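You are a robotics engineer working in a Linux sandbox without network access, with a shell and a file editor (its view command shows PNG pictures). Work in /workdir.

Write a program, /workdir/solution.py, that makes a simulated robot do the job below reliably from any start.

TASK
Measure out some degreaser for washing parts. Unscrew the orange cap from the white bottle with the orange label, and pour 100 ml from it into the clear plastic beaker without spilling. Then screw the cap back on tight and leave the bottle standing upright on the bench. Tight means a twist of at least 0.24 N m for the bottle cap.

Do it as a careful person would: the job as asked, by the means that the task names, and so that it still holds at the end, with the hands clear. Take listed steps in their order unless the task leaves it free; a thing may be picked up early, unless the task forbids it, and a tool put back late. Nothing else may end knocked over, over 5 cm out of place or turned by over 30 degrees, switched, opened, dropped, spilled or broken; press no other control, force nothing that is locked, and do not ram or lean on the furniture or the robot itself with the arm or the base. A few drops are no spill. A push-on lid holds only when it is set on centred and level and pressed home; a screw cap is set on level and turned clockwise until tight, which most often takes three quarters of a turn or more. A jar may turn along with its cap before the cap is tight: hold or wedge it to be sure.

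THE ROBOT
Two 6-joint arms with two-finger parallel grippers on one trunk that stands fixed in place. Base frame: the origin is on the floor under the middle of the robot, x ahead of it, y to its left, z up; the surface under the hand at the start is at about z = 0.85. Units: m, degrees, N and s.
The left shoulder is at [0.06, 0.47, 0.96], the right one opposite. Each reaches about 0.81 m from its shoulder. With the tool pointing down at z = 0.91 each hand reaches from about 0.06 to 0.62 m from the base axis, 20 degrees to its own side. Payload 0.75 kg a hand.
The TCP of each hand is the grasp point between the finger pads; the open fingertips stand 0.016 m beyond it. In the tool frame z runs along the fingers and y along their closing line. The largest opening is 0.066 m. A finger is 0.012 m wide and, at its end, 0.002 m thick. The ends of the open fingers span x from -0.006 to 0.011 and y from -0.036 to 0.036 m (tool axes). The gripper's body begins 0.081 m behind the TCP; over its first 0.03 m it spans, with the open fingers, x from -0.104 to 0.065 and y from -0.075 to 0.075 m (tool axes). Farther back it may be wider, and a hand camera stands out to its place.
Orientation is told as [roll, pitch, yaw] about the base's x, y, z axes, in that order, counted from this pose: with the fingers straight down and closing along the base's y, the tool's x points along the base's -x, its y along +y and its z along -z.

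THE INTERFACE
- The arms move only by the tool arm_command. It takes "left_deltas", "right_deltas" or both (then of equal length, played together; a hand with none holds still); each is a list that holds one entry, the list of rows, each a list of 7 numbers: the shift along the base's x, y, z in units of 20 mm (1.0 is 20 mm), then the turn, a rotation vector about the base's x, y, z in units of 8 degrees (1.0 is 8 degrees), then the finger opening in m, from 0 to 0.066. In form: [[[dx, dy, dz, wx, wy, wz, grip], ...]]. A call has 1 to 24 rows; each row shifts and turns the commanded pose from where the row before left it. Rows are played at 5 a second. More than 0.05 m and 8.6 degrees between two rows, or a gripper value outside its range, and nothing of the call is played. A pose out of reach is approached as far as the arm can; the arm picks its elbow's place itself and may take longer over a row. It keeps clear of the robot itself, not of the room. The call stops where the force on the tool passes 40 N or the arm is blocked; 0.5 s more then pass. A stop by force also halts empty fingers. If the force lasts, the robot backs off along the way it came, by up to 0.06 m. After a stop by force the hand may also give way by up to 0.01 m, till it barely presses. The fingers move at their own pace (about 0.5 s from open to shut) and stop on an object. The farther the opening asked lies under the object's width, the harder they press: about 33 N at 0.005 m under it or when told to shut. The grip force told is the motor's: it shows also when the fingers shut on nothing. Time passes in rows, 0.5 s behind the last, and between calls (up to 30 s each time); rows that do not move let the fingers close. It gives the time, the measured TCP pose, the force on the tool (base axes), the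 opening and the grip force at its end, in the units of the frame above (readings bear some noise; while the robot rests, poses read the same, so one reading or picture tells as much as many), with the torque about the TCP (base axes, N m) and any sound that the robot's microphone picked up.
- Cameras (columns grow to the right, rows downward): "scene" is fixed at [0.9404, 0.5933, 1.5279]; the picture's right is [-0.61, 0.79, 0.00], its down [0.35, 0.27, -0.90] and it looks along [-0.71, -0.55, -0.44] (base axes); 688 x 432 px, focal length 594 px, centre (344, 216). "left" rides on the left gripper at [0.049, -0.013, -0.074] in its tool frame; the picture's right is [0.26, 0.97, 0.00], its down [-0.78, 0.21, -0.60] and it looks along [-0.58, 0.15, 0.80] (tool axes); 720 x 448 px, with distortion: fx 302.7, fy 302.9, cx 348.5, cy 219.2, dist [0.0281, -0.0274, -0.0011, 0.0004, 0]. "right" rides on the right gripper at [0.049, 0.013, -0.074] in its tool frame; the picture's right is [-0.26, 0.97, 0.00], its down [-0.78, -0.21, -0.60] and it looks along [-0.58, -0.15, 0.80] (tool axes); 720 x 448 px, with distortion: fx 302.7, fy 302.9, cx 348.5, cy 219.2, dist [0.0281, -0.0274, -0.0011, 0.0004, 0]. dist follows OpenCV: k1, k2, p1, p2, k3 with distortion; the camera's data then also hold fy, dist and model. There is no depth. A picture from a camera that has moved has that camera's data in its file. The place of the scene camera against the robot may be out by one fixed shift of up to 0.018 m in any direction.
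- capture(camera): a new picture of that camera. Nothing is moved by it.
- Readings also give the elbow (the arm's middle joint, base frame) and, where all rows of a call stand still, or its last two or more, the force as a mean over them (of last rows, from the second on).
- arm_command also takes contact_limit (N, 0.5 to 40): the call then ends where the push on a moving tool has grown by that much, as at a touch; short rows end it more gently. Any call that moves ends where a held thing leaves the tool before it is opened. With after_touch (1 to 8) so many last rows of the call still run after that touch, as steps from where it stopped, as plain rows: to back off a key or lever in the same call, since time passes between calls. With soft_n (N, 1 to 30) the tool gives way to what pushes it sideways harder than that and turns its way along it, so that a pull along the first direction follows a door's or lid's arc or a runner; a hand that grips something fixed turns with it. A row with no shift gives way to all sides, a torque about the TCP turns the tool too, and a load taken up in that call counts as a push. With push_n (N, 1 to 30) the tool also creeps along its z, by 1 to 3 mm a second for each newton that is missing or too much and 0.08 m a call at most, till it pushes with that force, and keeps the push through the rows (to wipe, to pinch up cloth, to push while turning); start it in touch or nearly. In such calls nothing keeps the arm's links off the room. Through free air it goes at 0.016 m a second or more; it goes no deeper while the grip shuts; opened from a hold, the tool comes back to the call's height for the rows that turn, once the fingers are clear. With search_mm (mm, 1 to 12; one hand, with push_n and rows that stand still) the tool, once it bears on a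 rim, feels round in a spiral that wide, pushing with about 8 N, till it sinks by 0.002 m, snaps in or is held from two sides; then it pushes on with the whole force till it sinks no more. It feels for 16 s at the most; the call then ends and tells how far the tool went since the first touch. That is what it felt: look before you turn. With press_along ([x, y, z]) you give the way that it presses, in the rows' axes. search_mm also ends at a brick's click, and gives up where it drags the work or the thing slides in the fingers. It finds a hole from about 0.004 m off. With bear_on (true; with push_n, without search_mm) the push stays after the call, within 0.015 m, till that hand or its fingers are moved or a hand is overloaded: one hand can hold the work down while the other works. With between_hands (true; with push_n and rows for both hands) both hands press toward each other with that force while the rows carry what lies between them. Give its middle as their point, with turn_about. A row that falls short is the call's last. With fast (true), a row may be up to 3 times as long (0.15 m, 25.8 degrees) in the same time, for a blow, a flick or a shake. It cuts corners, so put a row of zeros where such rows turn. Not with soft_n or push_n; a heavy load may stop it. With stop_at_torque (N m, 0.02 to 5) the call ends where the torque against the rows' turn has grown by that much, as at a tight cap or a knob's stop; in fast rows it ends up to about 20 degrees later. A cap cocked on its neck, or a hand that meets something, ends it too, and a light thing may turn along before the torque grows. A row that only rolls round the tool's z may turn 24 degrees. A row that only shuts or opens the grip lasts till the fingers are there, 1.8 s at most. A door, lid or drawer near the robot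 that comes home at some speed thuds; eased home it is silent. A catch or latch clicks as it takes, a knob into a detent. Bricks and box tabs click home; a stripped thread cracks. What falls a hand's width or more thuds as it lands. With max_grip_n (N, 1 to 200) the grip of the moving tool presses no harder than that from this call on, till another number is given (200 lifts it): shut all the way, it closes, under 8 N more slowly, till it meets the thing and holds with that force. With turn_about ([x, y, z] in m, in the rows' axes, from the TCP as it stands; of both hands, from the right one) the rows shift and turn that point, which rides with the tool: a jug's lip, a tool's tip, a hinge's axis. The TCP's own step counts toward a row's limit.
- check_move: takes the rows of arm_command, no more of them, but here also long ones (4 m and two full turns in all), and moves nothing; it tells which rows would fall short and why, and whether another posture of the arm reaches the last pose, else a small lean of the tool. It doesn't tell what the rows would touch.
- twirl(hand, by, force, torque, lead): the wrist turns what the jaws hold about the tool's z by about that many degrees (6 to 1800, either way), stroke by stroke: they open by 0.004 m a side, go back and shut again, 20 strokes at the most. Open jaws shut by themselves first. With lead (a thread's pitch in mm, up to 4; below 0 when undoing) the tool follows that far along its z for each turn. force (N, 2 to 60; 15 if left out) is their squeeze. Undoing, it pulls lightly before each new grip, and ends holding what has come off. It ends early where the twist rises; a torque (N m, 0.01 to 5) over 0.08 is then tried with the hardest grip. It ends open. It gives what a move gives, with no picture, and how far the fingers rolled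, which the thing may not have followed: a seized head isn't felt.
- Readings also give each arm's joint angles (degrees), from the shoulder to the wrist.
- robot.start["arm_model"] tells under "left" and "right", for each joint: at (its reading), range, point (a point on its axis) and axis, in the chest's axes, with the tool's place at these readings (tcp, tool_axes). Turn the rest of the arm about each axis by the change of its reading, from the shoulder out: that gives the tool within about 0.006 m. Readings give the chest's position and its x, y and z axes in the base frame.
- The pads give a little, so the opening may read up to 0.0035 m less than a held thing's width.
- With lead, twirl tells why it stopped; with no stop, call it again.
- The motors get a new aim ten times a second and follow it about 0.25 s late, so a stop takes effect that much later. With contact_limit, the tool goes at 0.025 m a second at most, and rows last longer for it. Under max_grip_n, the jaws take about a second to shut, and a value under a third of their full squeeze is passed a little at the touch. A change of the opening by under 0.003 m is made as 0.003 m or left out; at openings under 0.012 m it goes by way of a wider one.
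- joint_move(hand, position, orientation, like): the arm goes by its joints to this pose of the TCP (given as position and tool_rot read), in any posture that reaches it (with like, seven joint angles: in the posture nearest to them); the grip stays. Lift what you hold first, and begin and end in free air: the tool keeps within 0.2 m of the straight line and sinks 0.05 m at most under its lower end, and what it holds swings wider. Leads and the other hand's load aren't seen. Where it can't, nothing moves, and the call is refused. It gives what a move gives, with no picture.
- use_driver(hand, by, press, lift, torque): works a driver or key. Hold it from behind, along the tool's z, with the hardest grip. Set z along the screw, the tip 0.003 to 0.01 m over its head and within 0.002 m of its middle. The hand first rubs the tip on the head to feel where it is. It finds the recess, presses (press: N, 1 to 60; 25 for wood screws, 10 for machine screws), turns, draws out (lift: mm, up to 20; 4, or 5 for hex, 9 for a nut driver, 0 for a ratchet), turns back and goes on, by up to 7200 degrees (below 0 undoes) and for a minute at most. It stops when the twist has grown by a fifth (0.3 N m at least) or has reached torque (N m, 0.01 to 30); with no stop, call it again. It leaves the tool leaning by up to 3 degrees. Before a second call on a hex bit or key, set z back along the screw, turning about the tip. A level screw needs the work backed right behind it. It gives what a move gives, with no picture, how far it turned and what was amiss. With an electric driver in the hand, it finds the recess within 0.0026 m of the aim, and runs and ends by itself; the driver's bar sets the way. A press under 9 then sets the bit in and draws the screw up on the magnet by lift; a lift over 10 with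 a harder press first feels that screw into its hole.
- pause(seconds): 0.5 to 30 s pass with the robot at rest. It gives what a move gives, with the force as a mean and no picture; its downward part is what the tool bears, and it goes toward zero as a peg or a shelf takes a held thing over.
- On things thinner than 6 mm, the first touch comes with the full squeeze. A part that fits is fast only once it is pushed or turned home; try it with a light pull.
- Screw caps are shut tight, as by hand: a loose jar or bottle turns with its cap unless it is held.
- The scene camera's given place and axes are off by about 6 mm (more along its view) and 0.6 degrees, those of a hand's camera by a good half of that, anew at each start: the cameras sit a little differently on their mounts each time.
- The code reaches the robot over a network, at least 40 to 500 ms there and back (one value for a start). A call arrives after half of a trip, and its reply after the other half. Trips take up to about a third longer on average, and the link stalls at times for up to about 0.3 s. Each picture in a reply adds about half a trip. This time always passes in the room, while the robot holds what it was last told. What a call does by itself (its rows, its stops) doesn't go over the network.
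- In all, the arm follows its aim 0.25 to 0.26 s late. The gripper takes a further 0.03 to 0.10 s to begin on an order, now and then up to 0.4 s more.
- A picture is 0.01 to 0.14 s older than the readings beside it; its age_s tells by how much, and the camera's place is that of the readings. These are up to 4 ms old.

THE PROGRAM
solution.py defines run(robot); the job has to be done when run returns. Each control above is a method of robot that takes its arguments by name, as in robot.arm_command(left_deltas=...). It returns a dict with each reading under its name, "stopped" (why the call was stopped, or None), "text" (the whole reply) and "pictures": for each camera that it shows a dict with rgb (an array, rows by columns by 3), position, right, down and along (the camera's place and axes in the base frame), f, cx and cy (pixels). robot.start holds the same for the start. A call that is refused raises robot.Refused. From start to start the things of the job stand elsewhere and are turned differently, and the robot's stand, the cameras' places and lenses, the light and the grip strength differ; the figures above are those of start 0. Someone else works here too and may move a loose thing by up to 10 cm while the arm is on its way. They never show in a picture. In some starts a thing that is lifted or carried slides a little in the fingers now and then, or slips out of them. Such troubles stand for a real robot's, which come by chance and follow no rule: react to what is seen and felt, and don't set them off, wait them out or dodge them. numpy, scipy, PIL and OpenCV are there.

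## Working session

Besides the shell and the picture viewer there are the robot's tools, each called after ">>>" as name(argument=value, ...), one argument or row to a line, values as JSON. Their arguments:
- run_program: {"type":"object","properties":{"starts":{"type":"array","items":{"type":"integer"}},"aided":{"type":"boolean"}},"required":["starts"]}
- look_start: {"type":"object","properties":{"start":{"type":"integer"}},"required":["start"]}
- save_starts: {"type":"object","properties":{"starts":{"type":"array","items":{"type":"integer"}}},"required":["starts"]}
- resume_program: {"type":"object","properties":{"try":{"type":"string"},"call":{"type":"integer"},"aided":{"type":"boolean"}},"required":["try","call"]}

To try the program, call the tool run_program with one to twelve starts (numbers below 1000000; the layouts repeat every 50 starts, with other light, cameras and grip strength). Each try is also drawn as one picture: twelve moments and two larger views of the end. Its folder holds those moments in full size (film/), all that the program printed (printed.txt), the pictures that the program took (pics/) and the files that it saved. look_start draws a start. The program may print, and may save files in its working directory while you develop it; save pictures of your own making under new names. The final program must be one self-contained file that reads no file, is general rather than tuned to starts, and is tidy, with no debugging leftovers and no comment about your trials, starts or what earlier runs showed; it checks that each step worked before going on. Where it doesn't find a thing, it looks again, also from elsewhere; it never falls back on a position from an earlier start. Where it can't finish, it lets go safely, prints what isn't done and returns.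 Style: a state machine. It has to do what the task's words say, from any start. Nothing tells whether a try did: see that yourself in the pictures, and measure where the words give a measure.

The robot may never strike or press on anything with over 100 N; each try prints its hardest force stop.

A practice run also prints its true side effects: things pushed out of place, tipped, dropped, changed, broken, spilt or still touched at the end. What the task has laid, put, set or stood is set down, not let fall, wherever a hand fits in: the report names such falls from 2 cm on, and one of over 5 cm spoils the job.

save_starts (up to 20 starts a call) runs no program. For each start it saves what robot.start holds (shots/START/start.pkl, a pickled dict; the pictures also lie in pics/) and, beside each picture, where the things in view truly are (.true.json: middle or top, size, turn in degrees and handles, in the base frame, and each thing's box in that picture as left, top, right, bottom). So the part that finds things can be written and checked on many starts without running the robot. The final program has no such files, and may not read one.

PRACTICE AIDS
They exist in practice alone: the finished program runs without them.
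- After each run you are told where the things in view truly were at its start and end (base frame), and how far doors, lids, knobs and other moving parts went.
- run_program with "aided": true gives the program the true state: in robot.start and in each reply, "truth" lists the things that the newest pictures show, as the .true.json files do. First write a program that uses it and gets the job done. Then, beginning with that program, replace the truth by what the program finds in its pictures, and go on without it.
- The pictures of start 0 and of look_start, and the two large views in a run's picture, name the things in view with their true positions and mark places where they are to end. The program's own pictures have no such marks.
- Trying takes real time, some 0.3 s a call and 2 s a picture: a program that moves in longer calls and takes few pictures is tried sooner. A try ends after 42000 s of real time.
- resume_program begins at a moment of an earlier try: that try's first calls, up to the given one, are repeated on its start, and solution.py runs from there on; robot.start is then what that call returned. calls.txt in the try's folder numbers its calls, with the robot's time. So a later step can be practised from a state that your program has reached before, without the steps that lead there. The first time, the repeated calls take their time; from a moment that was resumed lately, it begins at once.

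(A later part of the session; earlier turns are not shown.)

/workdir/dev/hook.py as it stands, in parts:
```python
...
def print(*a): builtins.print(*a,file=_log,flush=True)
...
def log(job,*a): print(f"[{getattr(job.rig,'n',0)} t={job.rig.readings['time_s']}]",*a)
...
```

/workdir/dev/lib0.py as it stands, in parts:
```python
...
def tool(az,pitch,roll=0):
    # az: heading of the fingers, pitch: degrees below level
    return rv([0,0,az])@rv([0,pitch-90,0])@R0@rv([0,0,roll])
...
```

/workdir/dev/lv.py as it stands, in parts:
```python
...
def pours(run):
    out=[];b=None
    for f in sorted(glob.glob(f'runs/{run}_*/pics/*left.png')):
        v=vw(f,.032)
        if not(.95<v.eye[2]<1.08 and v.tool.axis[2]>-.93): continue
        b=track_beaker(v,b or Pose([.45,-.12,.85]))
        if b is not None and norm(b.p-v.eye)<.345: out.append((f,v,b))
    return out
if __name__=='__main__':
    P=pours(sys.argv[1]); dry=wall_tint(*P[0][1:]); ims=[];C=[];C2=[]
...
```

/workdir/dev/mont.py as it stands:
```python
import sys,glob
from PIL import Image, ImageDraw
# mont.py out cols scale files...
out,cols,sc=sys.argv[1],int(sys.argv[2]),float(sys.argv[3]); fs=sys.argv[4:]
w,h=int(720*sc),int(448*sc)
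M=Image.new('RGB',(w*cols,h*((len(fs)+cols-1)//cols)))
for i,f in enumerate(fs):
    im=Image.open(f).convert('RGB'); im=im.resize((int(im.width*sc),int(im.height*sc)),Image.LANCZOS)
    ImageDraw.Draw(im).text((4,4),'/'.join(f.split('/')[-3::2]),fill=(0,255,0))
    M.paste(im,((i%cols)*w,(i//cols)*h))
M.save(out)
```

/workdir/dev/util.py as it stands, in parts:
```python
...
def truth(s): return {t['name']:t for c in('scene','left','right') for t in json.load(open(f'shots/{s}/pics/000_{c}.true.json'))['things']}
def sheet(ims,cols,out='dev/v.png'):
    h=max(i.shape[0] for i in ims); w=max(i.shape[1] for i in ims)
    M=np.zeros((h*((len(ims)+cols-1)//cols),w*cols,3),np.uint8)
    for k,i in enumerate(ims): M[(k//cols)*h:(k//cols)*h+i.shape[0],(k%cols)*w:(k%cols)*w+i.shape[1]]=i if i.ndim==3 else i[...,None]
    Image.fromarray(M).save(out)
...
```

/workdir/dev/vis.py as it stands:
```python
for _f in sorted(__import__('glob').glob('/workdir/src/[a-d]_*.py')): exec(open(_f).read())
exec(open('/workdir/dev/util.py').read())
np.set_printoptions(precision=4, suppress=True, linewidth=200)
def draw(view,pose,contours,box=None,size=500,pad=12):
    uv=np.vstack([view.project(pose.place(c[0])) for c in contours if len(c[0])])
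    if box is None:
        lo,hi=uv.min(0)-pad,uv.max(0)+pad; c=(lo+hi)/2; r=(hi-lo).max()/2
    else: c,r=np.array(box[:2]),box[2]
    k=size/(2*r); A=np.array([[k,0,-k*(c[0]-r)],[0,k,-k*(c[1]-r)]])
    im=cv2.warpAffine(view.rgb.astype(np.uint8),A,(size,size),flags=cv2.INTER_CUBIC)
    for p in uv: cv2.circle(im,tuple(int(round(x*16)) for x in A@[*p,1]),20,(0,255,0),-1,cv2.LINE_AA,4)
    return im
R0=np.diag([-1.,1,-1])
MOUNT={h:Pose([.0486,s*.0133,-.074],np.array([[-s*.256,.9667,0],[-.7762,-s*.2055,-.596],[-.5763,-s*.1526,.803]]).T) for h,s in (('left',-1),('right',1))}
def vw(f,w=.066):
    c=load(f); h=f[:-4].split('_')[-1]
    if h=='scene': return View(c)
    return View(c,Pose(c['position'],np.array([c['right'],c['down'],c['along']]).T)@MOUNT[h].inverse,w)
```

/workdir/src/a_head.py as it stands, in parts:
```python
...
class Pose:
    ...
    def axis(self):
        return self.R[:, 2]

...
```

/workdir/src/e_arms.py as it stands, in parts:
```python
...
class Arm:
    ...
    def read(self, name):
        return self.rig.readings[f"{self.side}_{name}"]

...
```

```bash
cd /workdir; cat runs/038_start1/log.txt | cut -c1-260; ls runs/038_start1/pics | grep png; tail -n 5 runs/038_start3/log.txt | cut -c1-260; grep -E "==|gauge" runs/038_start2/log.txt | cut -c1-110;  python dev/mont.py dev/v.png 2 1 $(ls runs/038_start1/pics/*right.png | tail -3 | head -2) $(ls runs/038_start3/pics/*left.png | tail -3 | head -2)
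```

```text
[2 t=2.0] survey [0.4462 0.1042 0.85  ] [ 0.4155 -0.111   0.9358] tle=[0.439, 0.112, 0.944]/0/-83 cap=[0.439, 0.112, 1.033]/0/-83 ker=[0.409, -0.107, 0.895]/0/-31
== 2 t=2.0 approach
[12 t=16.6] SETBACK the right hand does not see the bottle left p=[0.3147 0.2737 1.2174] aim-p=[-4.  1.  8.] w=0.066 q=[25.4, -19.2, 0.0, 85.0, 19.9, 88.1, -29.7] right p=[ 0.3135 -0.0418  1.034 ] aim-p=[-1.  2.  4.] w=0.066 q=[67.0, 7.5, 0.0, 129.0, 25.6, -50
000_left.png
000_right.png
000_scene.png
002_scene.png
008_right.png
009_scene.png
011_left.png
013_right.png
[98 t=121.8] lift right p=[0.3832 0.1524 0.9573] aim-p=[ 3. -0. 56.] w=0.0631 q=[65.6, 43.8, 0.0, 78.2, 23.0, -28.3, -18.9]
[103 t=128.8] check_hold held=[-7.5881 -0.3792  3.4801] ax=[-0.9994  0.0007 -0.0353] right p=[0.3687 0.1247 1.0946] aim-p=[-3. -8. 45.] w=0.0631 q=[65.8, 26.5, 0.0, 80.6, 45.0, -15.8, -42.4] tle=[0.367, 0.125, 1.092]/3/-51 cap=[0.303, 0.447, 1.157]/9/-112 ker=
== 107 t=138.9 take_aim
[116 t=151.8] check_hold held=[-7.0406 -0.5446  3.4329] ax=[-0.9996 -0.0069 -0.0288] right p=[ 0.5201 -0.3381  1.0738] aim-p=[-3. -3. 20.] w=0.0631 q=[26.3, -0.8, 0.0, 129.2, 37.7, -44.7, -86.8] tle=[0.519, -0.343, 1.073]/59/-118 cap=[0.402, -0.043, 1.062]/36/
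[123 t=158.0] SETBACK the left hand does not see the bottle's mouth left p=[ 0.3991 -0.0405  1.0673] aim-p=[-2.  2. 17.] w=0.0323 q=[58.0, 29.4, 0.0, 53.5, -5.5, 61.8, -94.9] right p=[ 0.5199 -0.3387  1.0741] aim-p=[-2. -2. 20.] w=0.0631 q=[26.3, -0.9, 0.0, 12
== 2 t=1.9 approach
== 13 t=20.0 straddle
== 26 t=35.4 grasp
== 32 t=43.9 bring
== 52 t=68.7 centre
== 56 t=75.1 unscrew
== 99 t=129.3 carry
== 115 t=155.1 take_aim
== 134 t=182.3 pour
[135 t=182.3] gauge tilt 58.0/57.3 V=0.0 off=[2. 0. 2.] rim=[ 0.4646 -0.0626  0.9464]
[137 t=185.0] gauge tilt 62.0/60.7 V=0.0 off=[-0.  3.  4.] rim=[ 0.4646 -0.0626  0.9464]
[139 t=186.8] gauge tilt 65.5/63.9 V=0.0 off=[-0.  0. -0.] rim=[ 0.4646 -0.0626  0.9464]
[141 t=188.7] gauge tilt 68.6/67.6 V=0.0 off=[-1.  1.  3.] rim=[ 0.4646 -0.0626  0.9464]
[143 t=190.4] gauge tilt 71.2/69.8 V=0.0 off=[0. 1. 1.] rim=[ 0.4646 -0.0626  0.9464]
[145 t=192.3] gauge tilt 73.6/72.4 V=0.0 off=[-0.  0.  4.] rim=[ 0.4646 -0.0626  0.9464]
[147 t=194.0] gauge tilt 75.6/74.3 V=0.0 off=[-1.  2.  1.] rim=[ 0.4646 -0.0626  0.9464]
[149 t=195.8] gauge tilt 77.4/76.1 V=0.0 off=[ 2. -1.  4.] rim=[ 0.462  -0.0587  0.9452]
[151 t=197.7] gauge tilt 79.0/77.6 V=0.0 off=[ 2. -3.  1.] rim=[ 0.4616 -0.0575  0.9452]
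[153 t=199.6] gauge tilt 80.4/79.1 V=0.0 off=[ 2. -3.  2.] rim=[ 0.4615 -0.0569  0.9449]
[155 t=201.5] gauge tilt 81.6/80.3 V=0.0 off=[ 0. -1.  0.] rim=[ 0.4613 -0.057   0.9454]
[157 t=203.4] gauge tilt 82.8/81.8 V=21.0 off=[-0. -2.  2.] rim=[ 0.4611 -0.056   0.9448]
[159 t=205.6] gauge tilt 82.8/81.9 V=0.0 off=[-0. -2.  1.] rim=[ 0.4609 -0.0558  0.9445]
[161 t=207.5] gauge tilt 84.0/82.9 V=20.1 off=[-1.  0.  4.] rim=[ 0.4612 -0.0561  0.944 ]
[163 t=209.7] gauge tilt 84.0/83.0 V=35.4 off=[-1.  0.  3.] rim=[ 0.4611 -0.056   0.9439]
[165 t=211.6] gauge tilt 84.7/83.6 V=61.6 off=[-1.  1.  4.] rim=[ 0.4612 -0.0566  0.9443]
[167 t=213.9] gauge tilt 84.7/83.6 V=43.8 off=[-1.  1.  4.] rim=[ 0.4612 -0.0567  0.9443]
[169 t=216.1] gauge tilt 84.7/83.7 V=53.7 off=[-1.  1.  4.] rim=[ 0.4614 -0.0571  0.9442]
[171 t=218.3] gauge tilt 84.7/83.7 V=43.6 off=[-1.  1.  4.] rim=[ 0.4613 -0.0567  0.944 ]
[173 t=220.2] gauge tilt 85.4/84.5 V=50.7 off=[-1.  1.  4.] rim=[ 0.4615 -0.0567  0.944 ]
[175 t=222.2] gauge tilt 86.1/85.0 V=69.3 off=[-1.  1.  3.] rim=[ 0.4614 -0.0569  0.9435]
[177 t=224.1] gauge tilt 86.8/85.8 V=60.6 off=[-1.  1.  4.] rim=[ 0.4612 -0.0568  0.9438]
[179 t=226.0] gauge tilt 87.5/86.4 V=80.4 off=[0. 1. 1.] rim=[ 0.4612 -0.0568  0.9438]
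[181 t=228.0] gauge tilt 87.5/86.5 V=81.1 off=[-0.  1.  1.] rim=[ 0.4612 -0.0568  0.9438]
[183 t=230.1] gauge tilt 87.5/86.6 V=103.5 off=[-0.  0.  0.] rim=[ 0.4612 -0.0568  0.9438]
== 184 t=232.0 top_up
[186 t=234.8] gauge tilt 82.5/81.7 V=96.6 off=[ 1. -1. -9.] rim=[ 0.4612 -0.0568  0.9438]
[189 t=241.2] gauge tilt 82.5/81.9 V=97.6 off=[  1.  -2. -10.] rim=[ 0.4612 -0.0568  0.9438]
[192 t=247.7] gauge tilt 82.5/82.0 V=98.7 off=[  1.  -2. -11.] rim=[ 0.4612 -0.0568  0.9438]
== 192 t=247.7 put_back
== 214 t=283.9 offer
== 221 t=292.6 seat
== 240 t=333.6 seat
== 268 t=383.3 seat
== 288 t=409.9 tighten
== 298 t=427.8 let_go
== 310 t=449.0 end
```

View /workdir/dev/v.png

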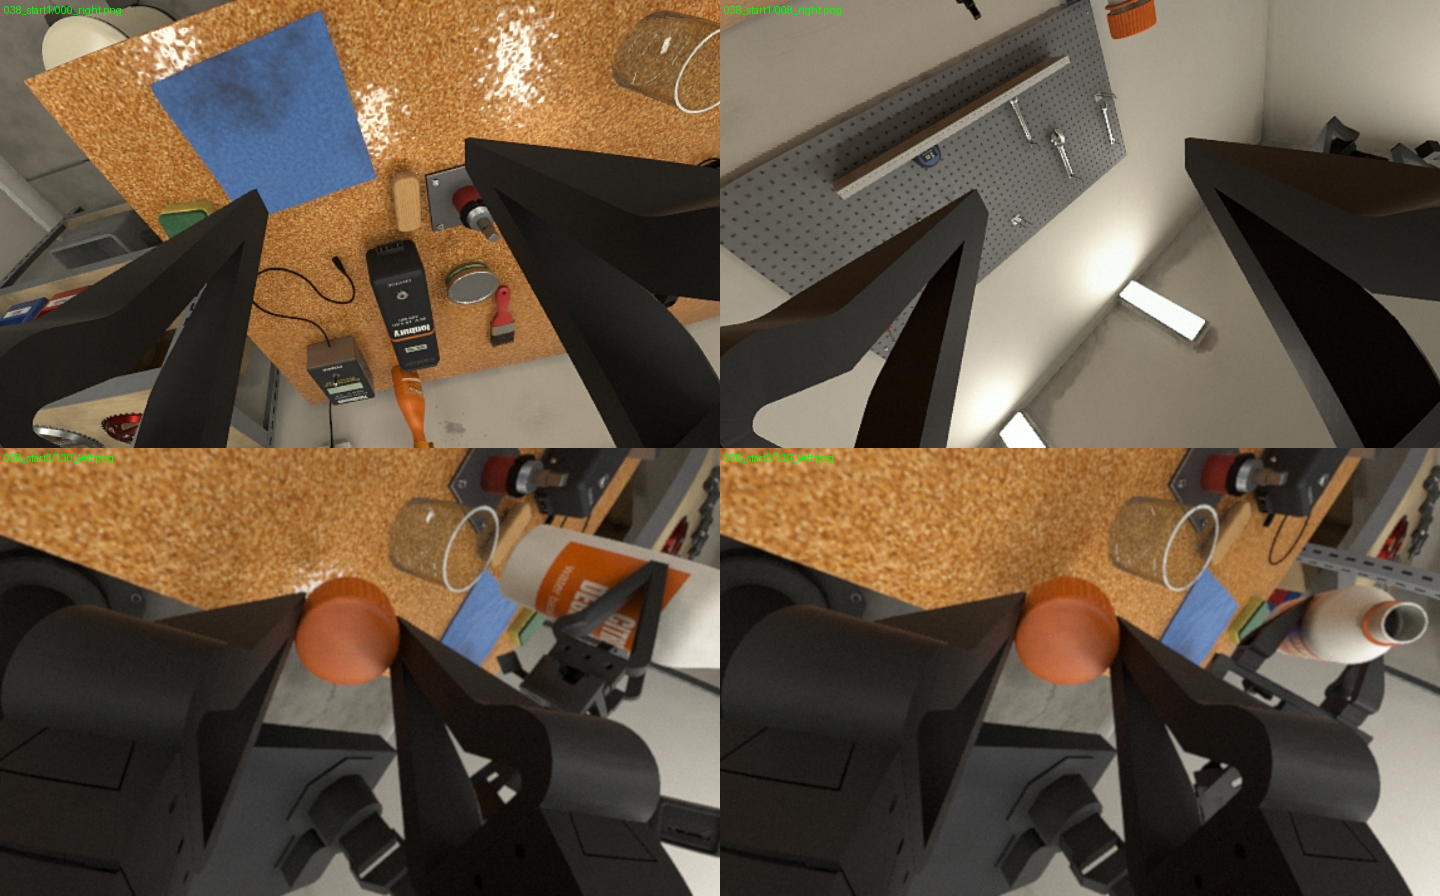

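```bash
cd /workdir; python - <<'E'
exec(open('dev/lv.py').read().split("if __name__")[0])
P=pours('038_start2'[:3]+'_start2/../038')if 0 else None
import glob
fs=[f for f in sorted(glob.glob('runs/038_start2/pics/*left.png'))]
ims=[];b=None
for f in fs:
    v=vw(f,.032)
    if not(.95<v.eye[2]<1.08 and v.tool.axis[2]>-.93): continue
    im=np.ascontiguousarray(np.rot90(v.rgb[0:230,370:720].astype(np.uint8))); im=cv2.resize(im,None,fx=1.12,fy=1.12,interpolation=cv2.INTER_CUBIC); cv2.putText(im,f[-12:-9],(4,16),0,.5,(0,255,0),1); ims.append(im)
sheet(ims[-18:],6)
E
```

```text
(no output)
```

View /workdir/dev/v.png

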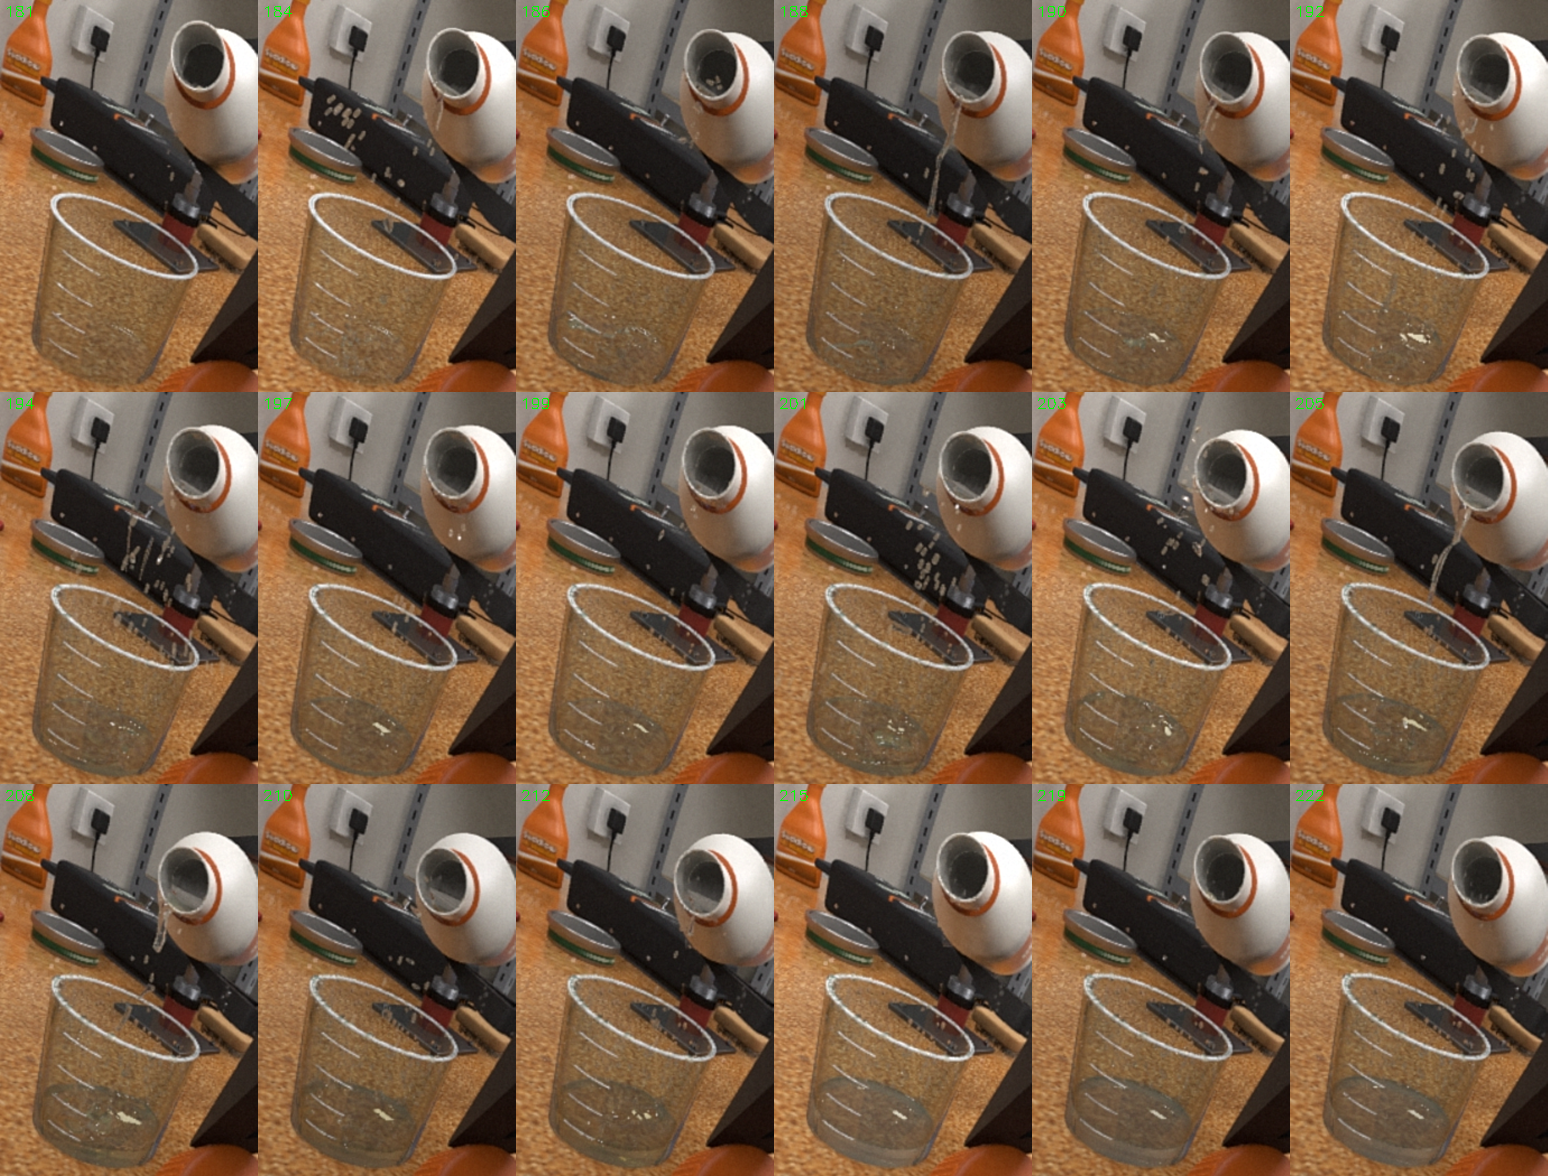

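```bash
cd /workdir
python - <<'E'
exec(open('dev/vis.py').read())
ref={}
T=[truth(s) for s in range(30)]
base={'lock ring':(.6,-.38),'test lead plug':(.591,.516),'nail brush':(.57,-.47),'yellow harness brake connector':(.599,.139),'handlebar display':(.433,.85)}
allthings={}
for s,t in enumerate(T):
    off=[np.array(t[k]['centre'][:2])-v for k,v in base.items() if k in t]
    o=off[0] if off else None
    b=np.array(t['wash beaker']['centre'][:2]); bo=np.array(t['degreaser bottle']['centre'][:2])
    print(s,None if o is None else np.round(o,2),'beaker',b,'jig-beaker',None if o is None else np.round(np.array([.6,-.38])+o-b,2),'bottle',bo)
    if o is not None:
        for k,v in t.items():
            if 'centre' in v and k not in('wash beaker','degreaser bottle','bottle cap'): allthings.setdefault(k,(np.round(np.array(v['centre'])-[*o,0],3),v.get('size'),v.get('foot_top_z')))
for k,v in sorted(allthings.items(),key=lambda kv:kv[1][0][0]):
    if v[0][0]<.75 and abs(v[0][1])<.7 and 'harness' not in k: print(k,*v)
E
```

```text
0 [0. 0.] beaker [ 0.512 -0.183] jig-beaker [ 0.09 -0.2 ] bottle [ 0.462 -0.044]
1 [-0.05  0.05] beaker [ 0.409 -0.107] jig-beaker [ 0.14 -0.22] bottle [0.439 0.112]
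2 [0.   0.05] beaker [ 0.473 -0.075] jig-beaker [ 0.13 -0.26] bottle [0.408 0.056]
3 [0.05 0.05] beaker [ 0.523 -0.265] jig-beaker [ 0.13 -0.06] bottle [0.497 0.041]
4 [-0.05  0.  ] beaker [ 0.319 -0.14 ] jig-beaker [ 0.23 -0.24] bottle [0.351 0.096]
5 [0.  0.1] beaker [0.361 0.015] jig-beaker [ 0.24 -0.3 ] bottle [0.38  0.169]
6 [-0.05  0.05] beaker [ 0.361 -0.236] jig-beaker [ 0.19 -0.09] bottle [0.463 0.   ]
7 None beaker [ 0.541 -0.056] jig-beaker None bottle [0.476 0.086]
8 [-0.05  0.  ] beaker [ 0.399 -0.227] jig-beaker [ 0.15 -0.15] bottle [ 0.487 -0.032]
9 [0.05 0.1 ] beaker [ 0.539 -0.21 ] jig-beaker [ 0.11 -0.07] bottle [0.425 0.138]
10 [0.   0.05] beaker [ 0.487 -0.203] jig-beaker [ 0.11 -0.13] bottle [0.469 0.051]
11 [0.   0.05] beaker [ 0.463 -0.146] jig-beaker [ 0.14 -0.18] bottle [0.469 0.12 ]
12 [-0.05  0.1 ] beaker [ 0.457 -0.153] jig-beaker [ 0.09 -0.13] bottle [0.367 0.067]
13 None beaker [ 0.447 -0.133] jig-beaker None bottle [0.549 0.072]
14 [0.   0.05] beaker [ 0.499 -0.142] jig-beaker [ 0.1  -0.19] bottle [0.461 0.126]
15 [0.   0.05] beaker [ 0.537 -0.127] jig-beaker [ 0.06 -0.2 ] bottle [0.458 0.063]
16 [0. 0.] beaker [ 0.334 -0.157] jig-beaker [ 0.27 -0.22] bottle [0.405 0.064]
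17 [0.   0.05] beaker [ 0.408 -0.119] jig-beaker [ 0.19 -0.21] bottle [0.396 0.041]
18 [-0.05  0.  ] beaker [ 0.367 -0.28 ] jig-beaker [ 0.18 -0.1 ] bottle [ 0.398 -0.019]
19 [-0.05  0.1 ] beaker [ 0.347 -0.159] jig-beaker [ 0.2  -0.12] bottle [0.384 0.208]
20 [-0.05  0.05] beaker [ 0.424 -0.251] jig-beaker [ 0.13 -0.08] bottle [0.495 0.096]
21 [0.   0.05] beaker [ 0.501 -0.259] jig-beaker [ 0.1  -0.07] bottle [0.39  0.014]
22 None beaker [ 0.496 -0.203] jig-beaker None bottle [0.526 0.085]
23 [-0.05  0.05] beaker [ 0.435 -0.185] jig-beaker [ 0.12 -0.15] bottle [0.416 0.073]
24 [0.   0.05] beaker [ 0.341 -0.096] jig-beaker [ 0.26 -0.23] bottle [0.415 0.135]
25 [0.05 0.05] beaker [ 0.457 -0.162] jig-beaker [ 0.19 -0.17] bottle [0.456 0.132]
26 None beaker [ 0.577 -0.163] jig-beaker None bottle [0.442 0.093]
27 [0.  0.1] beaker [ 0.452 -0.043] jig-beaker [ 0.15 -0.24] bottle [0.441 0.167]
28 [0.05 0.05] beaker [ 0.419 -0.214] jig-beaker [ 0.23 -0.12] bottle [0.495 0.157]
29 [0.05 0.1 ] beaker [ 0.441 -0.032] jig-beaker [ 0.21 -0.25] bottle [0.436 0.18 ]
microfibre cloth [ 0.43  -0.612  0.853] None None
nail brush [ 0.57  -0.47   0.867] [0.095, 0.036, 0.034] [0.85, 0.884]
test lead plug [0.591 0.516 0.855] [0.011, 0.01, 0.038] [0.85, 0.861]
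lock ring [ 0.6  -0.38  0.9 ] [0.047, 0.047, 0.011] [0.895, 0.906]
right brake handle [0.663 0.056 0.862] None None
```

```bash
cd /workdir && ls && ls src dev && wc -l src/*.py && cat src/a_head.py src/b_view.py
```

```text
dev
pics
runs
shots
solution.py
src
start0
dev:
calb.py
calf.py
calk.py
camerr.py
dump.py
e1.py
e2.py
e3.py
e3lib.py
e4.py
e5.py
e6.py
e7.py
e8.py
e9.py
hook.py
jt.py
lib0.py
list.py
lv.py
m_left0.png
m_left1.png
m_left2.png
m_right0.png
m_right1.png
m_right2.png
m_scene0.png
m_scene1.png
m_scene2.png
mk.sh
mont.py
res.sh
t.py
util.py
v.png
vis.py
vol.py
z.png
z.py

src:
a_head.py
b_view.py
c_find.py
d_level.py
e_arms.py
f_plan.py
g_job.py
  113 src/a_head.py
  257 src/b_view.py
  169 src/c_find.py
   27 src/d_level.py
  200 src/e_arms.py
  119 src/f_plan.py
  495 src/g_job.py
 1380 total
"""Pour 100 ml of degreaser from the capped bottle into the beaker, then close the bottle.

The right hand holds and tips the bottle. The left hand works the cap, and its camera
watches the level. The arms' readings are some degrees off, so every fine move is made
from what the camera of a hand sees. Lengths are in m, angles in degrees, volumes in ml.
"""
import math
from collections import Counter
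from functools import cache, cached_property

import cv2
import numpy as np
from scipy.ndimage import gaussian_filter1d
from scipy.optimize import least_squares
from scipy.spatial.transform import Rotation

UP = np.array([0.0, 0.0, 1.0])
BENCH = 0.85
DOSE = 100.0

# The things are solids of revolution: (height over the foot, radius).
BODY = ((0.0, 0.0308), (0.004, 0.0338), (0.126, 0.0338), (0.132, 0.0328), (0.163, 0.0156))
RING = ((0.1707, 0.0166), (0.1727, 0.0166))
NECK = ((0.1727, 0.014), (0.188, 0.014))
CAP = ((0.175, 0.017), (0.190, 0.017), (0.191, 0.016))
BODY_RADIUS, MOUTH, BORE, CAP_MIDDLE, CAP_TOP = 0.034, 0.188, 0.0128, 0.183, 0.191
BEAKER = ((0.004, 0.043), (0.090, 0.0435))
BEAKER_TOP = ((0.082, 0.046), (0.090, 0.046))
RIM, RIM_RADIUS = 0.089, 0.042


class Setback(Exception):
    """A step did not work."""


# ---------------------------------------------------------------- geometry

def norm(v):
    return float(np.linalg.norm(v))


def unit(v):
    return np.asarray(v, float) / norm(v)


def turn(vector):
    """Rotation matrix of a rotation vector."""
    return Rotation.from_rotvec(np.asarray(vector, float), degrees=True).as_matrix()


def turn_of(matrix):
    return Rotation.from_matrix(matrix).as_rotvec(degrees=True)


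def swing(a, b):
    """The least rotation that takes direction a to direction b."""
    axis = np.cross(a, b)
    return turn(axis / max(norm(axis), 1e-9) * angle(a, b))


def angle(a, b):
    return math.degrees(math.atan2(norm(np.cross(a, b)), float(np.dot(a, b))))


def heading(degrees):
    return np.array([math.cos(math.radians(degrees)), math.sin(math.radians(degrees)), 0.0])


def bearing(v):
    return math.degrees(math.atan2(v[1], v[0]))


def circle(height, radius, count=48):
    a = np.linspace(0, 2 * np.pi, count, endpoint=False)
    return np.c_[radius * np.cos(a), radius * np.sin(a), np.full(count, height)]


def finger(side, width):
    """The corners of a finger in the tool's frame."""
    sections = ((0.016, 0.006, 0.003), (-0.030, 0.016, 0.024), (-0.062, 0.024, 0.045))
    return np.array([(x, side * (width / 2 + y), z) for z, half, thick in sections for x in (-half, half) for y in (0, thick)])


class Pose:
    """A place p and axes R. For a thing, p is the middle of its foot and z its axis."""

    def __init__(self, p, R=None):
        self.p = np.array(p, float)
        self.R = np.eye(3) if R is None else np.array(R, float)

    def __matmul__(self, other):
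        return Pose(self.place(other.p), self.R @ other.R)

    @property
    def axis(self):
        return self.R[:, 2]

    @property
    def inverse(self):
        return Pose(-self.R.T @ self.p, self.R.T)

    def place(self, local):
        return np.asarray(local, float) @ self.R.T + self.p

    def at(self, height):
        return self.p + height * self.axis

    def shifted(self, by):
        return Pose(self.p + by, self.R)

    def turned(self, rotation, about=None):
        about = self.p if about is None else about
        return Pose(about + rotation @ (self.p - about), rotation @ self.R)


# ---------------------------------------------------------------- pictures

def blur(image, sigma):
    return cv2.GaussianBlur(image, (0, 0), sigma)


def sample(image, uv):
    """Values of an image at pixel places of any shape; places outside take the edge's."""
    flat = np.nan_to_num(uv.reshape(-1, 2)).astype(np.float32)
    rows = -(-len(flat) // 1024)
    grid = np.resize(flat, (rows, 1024, 2))
    values = cv2.remap(image, grid, None, cv2.INTER_LINEAR, borderMode=cv2.BORDER_REPLICATE)
    return values.reshape(-1, *image.shape[2:])[:len(flat)].reshape(uv.shape[:-1] + image.shape[2:])


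class View:
    """A picture with its camera. Pixels where 'hidden' is set tell nothing."""

    def __init__(self, picture, tool=None, width=0.0):
        self.rgb = picture["rgb"][..., :3].astype(np.float32)
        self.eye = np.array(picture["position"], float)
        self.axes = np.array([picture[k] for k in ("right", "down", "along")], float)
        self.focal = np.array([picture["f"], picture.get("fy", picture["f"])], float)
        self.centre = np.array([picture["cx"], picture["cy"]], float) - 0.5
        self.dist = np.array(picture.get("dist", np.zeros(5)), float)
        self.hidden = np.zeros(self.rgb.shape[:2], np.float32)
        self.tool, self.on_hand = tool, tool is not None
        self.doubt = 0.06 if self.on_hand else 0.01
        if self.on_hand:
            for side in (1, -1):
                self.hide(tool.place(finger(side, width)), 7)

    def pinhole(self, points):
        c = (np.asarray(points) - self.eye) @ self.axes.T
        return c[..., :2] / np.maximum(c[..., 2:], 1e-3)

    def project(self, points):
        xy = self.pinhole(points)
        x, y = np.moveaxis(xy / np.maximum(np.linalg.norm(xy, axis=-1, keepdims=True) / 4, 1), -1, 0)
        k1, k2, p1, p2, k3 = self.dist
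        r = np.minimum(x * x + y * y, 2.2)
        gain = 1 + r * (k1 + r * (k2 + r * k3))
        bent = np.stack([x * gain + 2 * p1 * x * y + p2 * (r + 2 * x * x),
                         y * gain + p1 * (r + 2 * y * y) + 2 * p2 * x * y], -1)
        return bent * self.focal + self.centre

    def rays(self, uv):
        flat = (np.reshape(uv, (-1, 1, 2)) - self.centre) / self.focal
        xy = cv2.undistortPoints(flat, np.eye(3), self.dist)[:, 0]
        rays = np.c_[xy, np.ones(len(xy))] @ self.axes
        return rays / np.linalg.norm(rays, axis=1, keepdims=True)

    def shows(self, uv, margin=2):
        rows, columns = self.hidden.shape
        inside = ((uv >= margin) & (uv <= np.array([columns, rows]) - 1 - margin)).all(-1)
        return inside & (sample(self.hidden, uv) < 0.5)

    def hide(self, points, margin=3):
        """Marks the convex outline of these points as hidden."""
        hull = cv2.convexHull(np.round(self.project(points)).astype(np.int32))
        cv2.fillConvexPoly(self.hidden, hull, 1.0)
        cv2.polylines(self.hidden, [hull], True, 1.0, 2 * margin)

    @cached_property
    def smooth(self):
        return blur(self.rgb, 0.7)

    @cached_property
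    def redness(self):
        """High on the cap, ring and label; nil or less on the bench, on white and on black."""
        red, green, blue = np.moveaxis(self.smooth, 2, 0)
        return red - green - 0.9 * np.maximum(green - blue, 0)

    @cached_property
    def orange(self):
        return self.redness / (self.smooth[..., 0] + 50)

    @cached_property
    def bright(self):
        return self.smooth.max(2)

    @cached_property
    def pale(self):
        """The log of the weakest colour: high on white things, low on the bench."""
        return np.log(self.smooth.min(2) + 20)

    @cached_property
    def tones(self):
        return np.dstack([np.log(self.smooth + 30), 2.5 * self.orange])


# ---------------------------------------------------------------- fitting outlines
# A contour is (points in the thing's frame, their outward normals in the picture, cue).
# A cue tells how much the picture looks like that contour along the normals.

def across(image, uv, normal, steps, width=1):
    tangent = normal[:, ::-1] * [1, -1]
    line = uv[:, None] + steps[None, :, None] * normal[:, None]
    return np.mean([sample(image, line + k * tangent[:, None]) for k in range(-width, width + 1)], 0)


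def orange_edge(view, uv, normal, steps):
    light = sample(view.smooth, uv - 2 * normal)[:, :1] + 50
    return (across(view.redness, uv, normal, steps - 1.2) - across(view.redness, uv, normal, steps + 1.2)) / (0.1 * light)


def any_edge(view, uv, normal, steps):
    step = across(view.tones, uv, normal, steps - 1.2, 3) - across(view.tones, uv, normal, steps + 1.2, 3)
    return np.linalg.norm(step, axis=-1) / 0.25


def dark_inside(view, uv, normal, steps):
    return (across(view.bright, uv, normal, steps + 1, 2) - across(view.bright, uv, normal, steps - 1, 2)) / 40


def dim_inside(view, uv, normal, steps):
    red = view.tones[..., 0].copy()
    return (across(red, uv, normal, steps + 1.2, 4) - across(red, uv, normal, steps - 1.2, 4)) / 0.13


def white_line(view, uv, normal, steps):
    sides = np.maximum(across(view.pale, uv, normal, steps - 3, 2), across(view.pale, uv, normal, steps + 3, 2))
    return (across(view.pale, uv, normal, steps, 2) - sides) / 0.3


@cache
def surface(profile):
    heights, radii = np.array(profile).T
    levels = np.union1d(heights, np.arange(heights[0], heights[-1], 0.012))
    return np.vstack([circle(level, np.interp(level, heights, radii), 72) for level in levels])


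def silhouette(view, pose, profile):
    """The corners of a convex part's outline, in order, in the thing's frame."""
    local = surface(profile)
    xy = view.pinhole(pose.place(local))
    near = np.linalg.norm(xy, axis=1) < 2
    if near.sum() < 3:
        return local[:3]
    return local[near][cv2.convexHull((xy[near] * 1000).astype(np.float32), returnPoints=False)[:, 0]]


def outline(view, pose, profile, cue, count=64, behind=()):
    """The outline of a convex part, less what falls within the parts that 'behind' lists."""
    corners = silhouette(view, pose, profile)
    corners = np.vstack([corners, corners[0]])
    run = np.r_[0, np.cumsum(np.linalg.norm(np.diff(view.project(pose.place(corners)), axis=0), axis=1))] + 1e-9
    places = np.linspace(0, run[-1], count, endpoint=False)

    def along(where):
        return np.column_stack([np.interp(where % run[-1], run, corners[:, k]) for k in range(3)])

    points = along(places)
    tangent = view.project(pose.place(along(places + 1.5))) - view.project(pose.place(along(places - 1.5)))
    return trimmed(view, pose, (points, normals(view.project(pose.place(points)), tangent), cue), behind)


def hoop(view, pose, height, radius, cue, count=64, behind=()):
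    """A circle round the thing's axis."""
    points = circle(height, radius, count)
    uv = view.project(pose.place(points))
    return trimmed(view, pose, (points, normals(uv, np.roll(uv, 1, 0) - np.roll(uv, -1, 0)), cue), behind)


def normals(uv, tangent, inside=None):
    normal = tangent[:, ::-1] * [1, -1] / np.maximum(np.linalg.norm(tangent, axis=1, keepdims=True), 1e-9)
    return normal * np.sign(((uv - (uv.mean(0) if inside is None else inside)) * normal).sum())


def trimmed(view, pose, contour, profiles):
    points, normal, cue = contour
    uv = view.project(pose.place(points))
    keep = view.shows(uv)
    for profile in profiles:
        hull = view.project(pose.place(silhouette(view, pose, profile))).astype(np.float32)
        keep &= np.array([cv2.pointPolygonTest(hull, (float(u), float(v)), True) < -1.5 for u, v in uv])
    return points[keep], normal[keep], cue


def trace(view, pose, contours, reach):
    """For each contour point: where its cue peaks within reach pixels, and how surely."""
    steps = np.arange(-reach, reach + 0.01, 0.5)
    rows = []
    for points, normal, cue in contours:
        if len(points):
            uv = view.project(pose.place(points))
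            response = cue(view, uv, normal, steps)
            best = np.clip((response * (1 - 0.3 * (steps / reach) ** 2)).argmax(1), 1, len(steps) - 2)
            before, peak, after = (response[np.arange(len(uv)), best + k] for k in (-1, 0, 1))
            offset = steps[best] + 0.5 * np.clip((after - before) / np.maximum(4 * peak - 2 * before - 2 * after, 1e-6), -1, 1)
            rows.append(np.c_[points, normal, uv + offset[:, None] * normal, offset, np.clip(peak, 0, 1)])
    rows = np.vstack(rows) if rows else np.zeros((0, 9))
    return rows[:, :3], rows[:, 3:5], rows[:, 5:7], rows[:, 7], rows[:, 8]


def support(view, pose, contours):
    """The share of the contours that the picture bears out."""
    *_, offset, sure = trace(view, pose, contours, 3)
    return float(np.mean((abs(offset) < 1.5) * sure)) if len(sure) >= 12 else 0.0


def fit(view, pose, contours_of, pivot, reaches, slack=0.05, rise=0.05, lean=0.0, prior=None):
    """Moves a thing's pose till its contours lie on the picture's.

    slack, rise and lean tell how far the point at height 'pivot' may be off the prior's
    sideways and upward, and its axis off the prior's direction.
    """
    prior = pose if prior is None else prior
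    for reach in reaches:
        points, normal, target, _, sure = trace(view, pose, contours_of(pose), reach)
        if len(points) < 8:
            break
        scale = max(0.6, reach / 4)

        def moved(x, start=pose):
            tilt = start.R @ [x[3], x[4], 0] if lean else np.zeros(3)
            return start.turned(turn(tilt), start.at(pivot)).shifted(x[:3] / 1000)

        def misfit(x):
            trial = moved(x)
            miss = ((view.project(trial.place(points)) - target) * normal).sum(1) / scale
            drift = (trial.at(pivot) - prior.at(pivot)) / [slack, slack, rise]
            tilt = np.degrees(trial.axis - prior.axis) / lean if lean else x[3:]
            return np.r_[0.6 * sure * np.sign(miss) * np.sqrt(np.log1p(miss ** 2)), drift, tilt]

        pose = moved(least_squares(misfit, np.zeros(5), diff_step=None, max_nfev=12).x)
    return pose


def best_of(view, contours, trials, count=1):
    """The trial poses at which the picture bears the contours out best, give or take two pixels."""
    places, axes = np.array([t.p for t in trials]), np.array([t.R for t in trials])
    score = np.zeros(len(trials))
    for points, normal, cue in contours:
        if len(points):
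            uv = view.project(np.einsum("nij,mj->nmi", axes, points) + places[:, None]).reshape(-1, 2)
            response = cue(view, uv, np.tile(normal, (len(trials), 1)), np.array([-1.5, 0, 1.5])).max(1)
            score += (np.clip(response, 0, 1) * view.shows(uv)).reshape(len(trials), -1).mean(1)
    return [trials[k] for k in np.argsort(-score)[:count]]


def leaned(pose, pivot, most, step):
    """The pose, leaned every way about the point at height 'pivot'."""
    steps = np.arange(-most, most + 0.01, step)
    return [pose.turned(turn(pose.R @ [a, b, 0]), pose.at(pivot))
            for a in steps for b in steps if math.hypot(a, b) <= most + step / 2]


def slid(view, pose, pivot, most):
    """The pose, shifted every way across the line of sight, in steps of a few pixels."""
    sight = pose.at(pivot) - view.eye
    side = unit(np.cross(sight, view.axes[1]))
    down = unit(np.cross(sight, side))
    steps = np.arange(-most, most + 1e-6, max(2.5 * norm(sight) / view.focal[0], most / 20))
    return [pose.shifted(a * side + b * down) for a in steps for b in steps]
```

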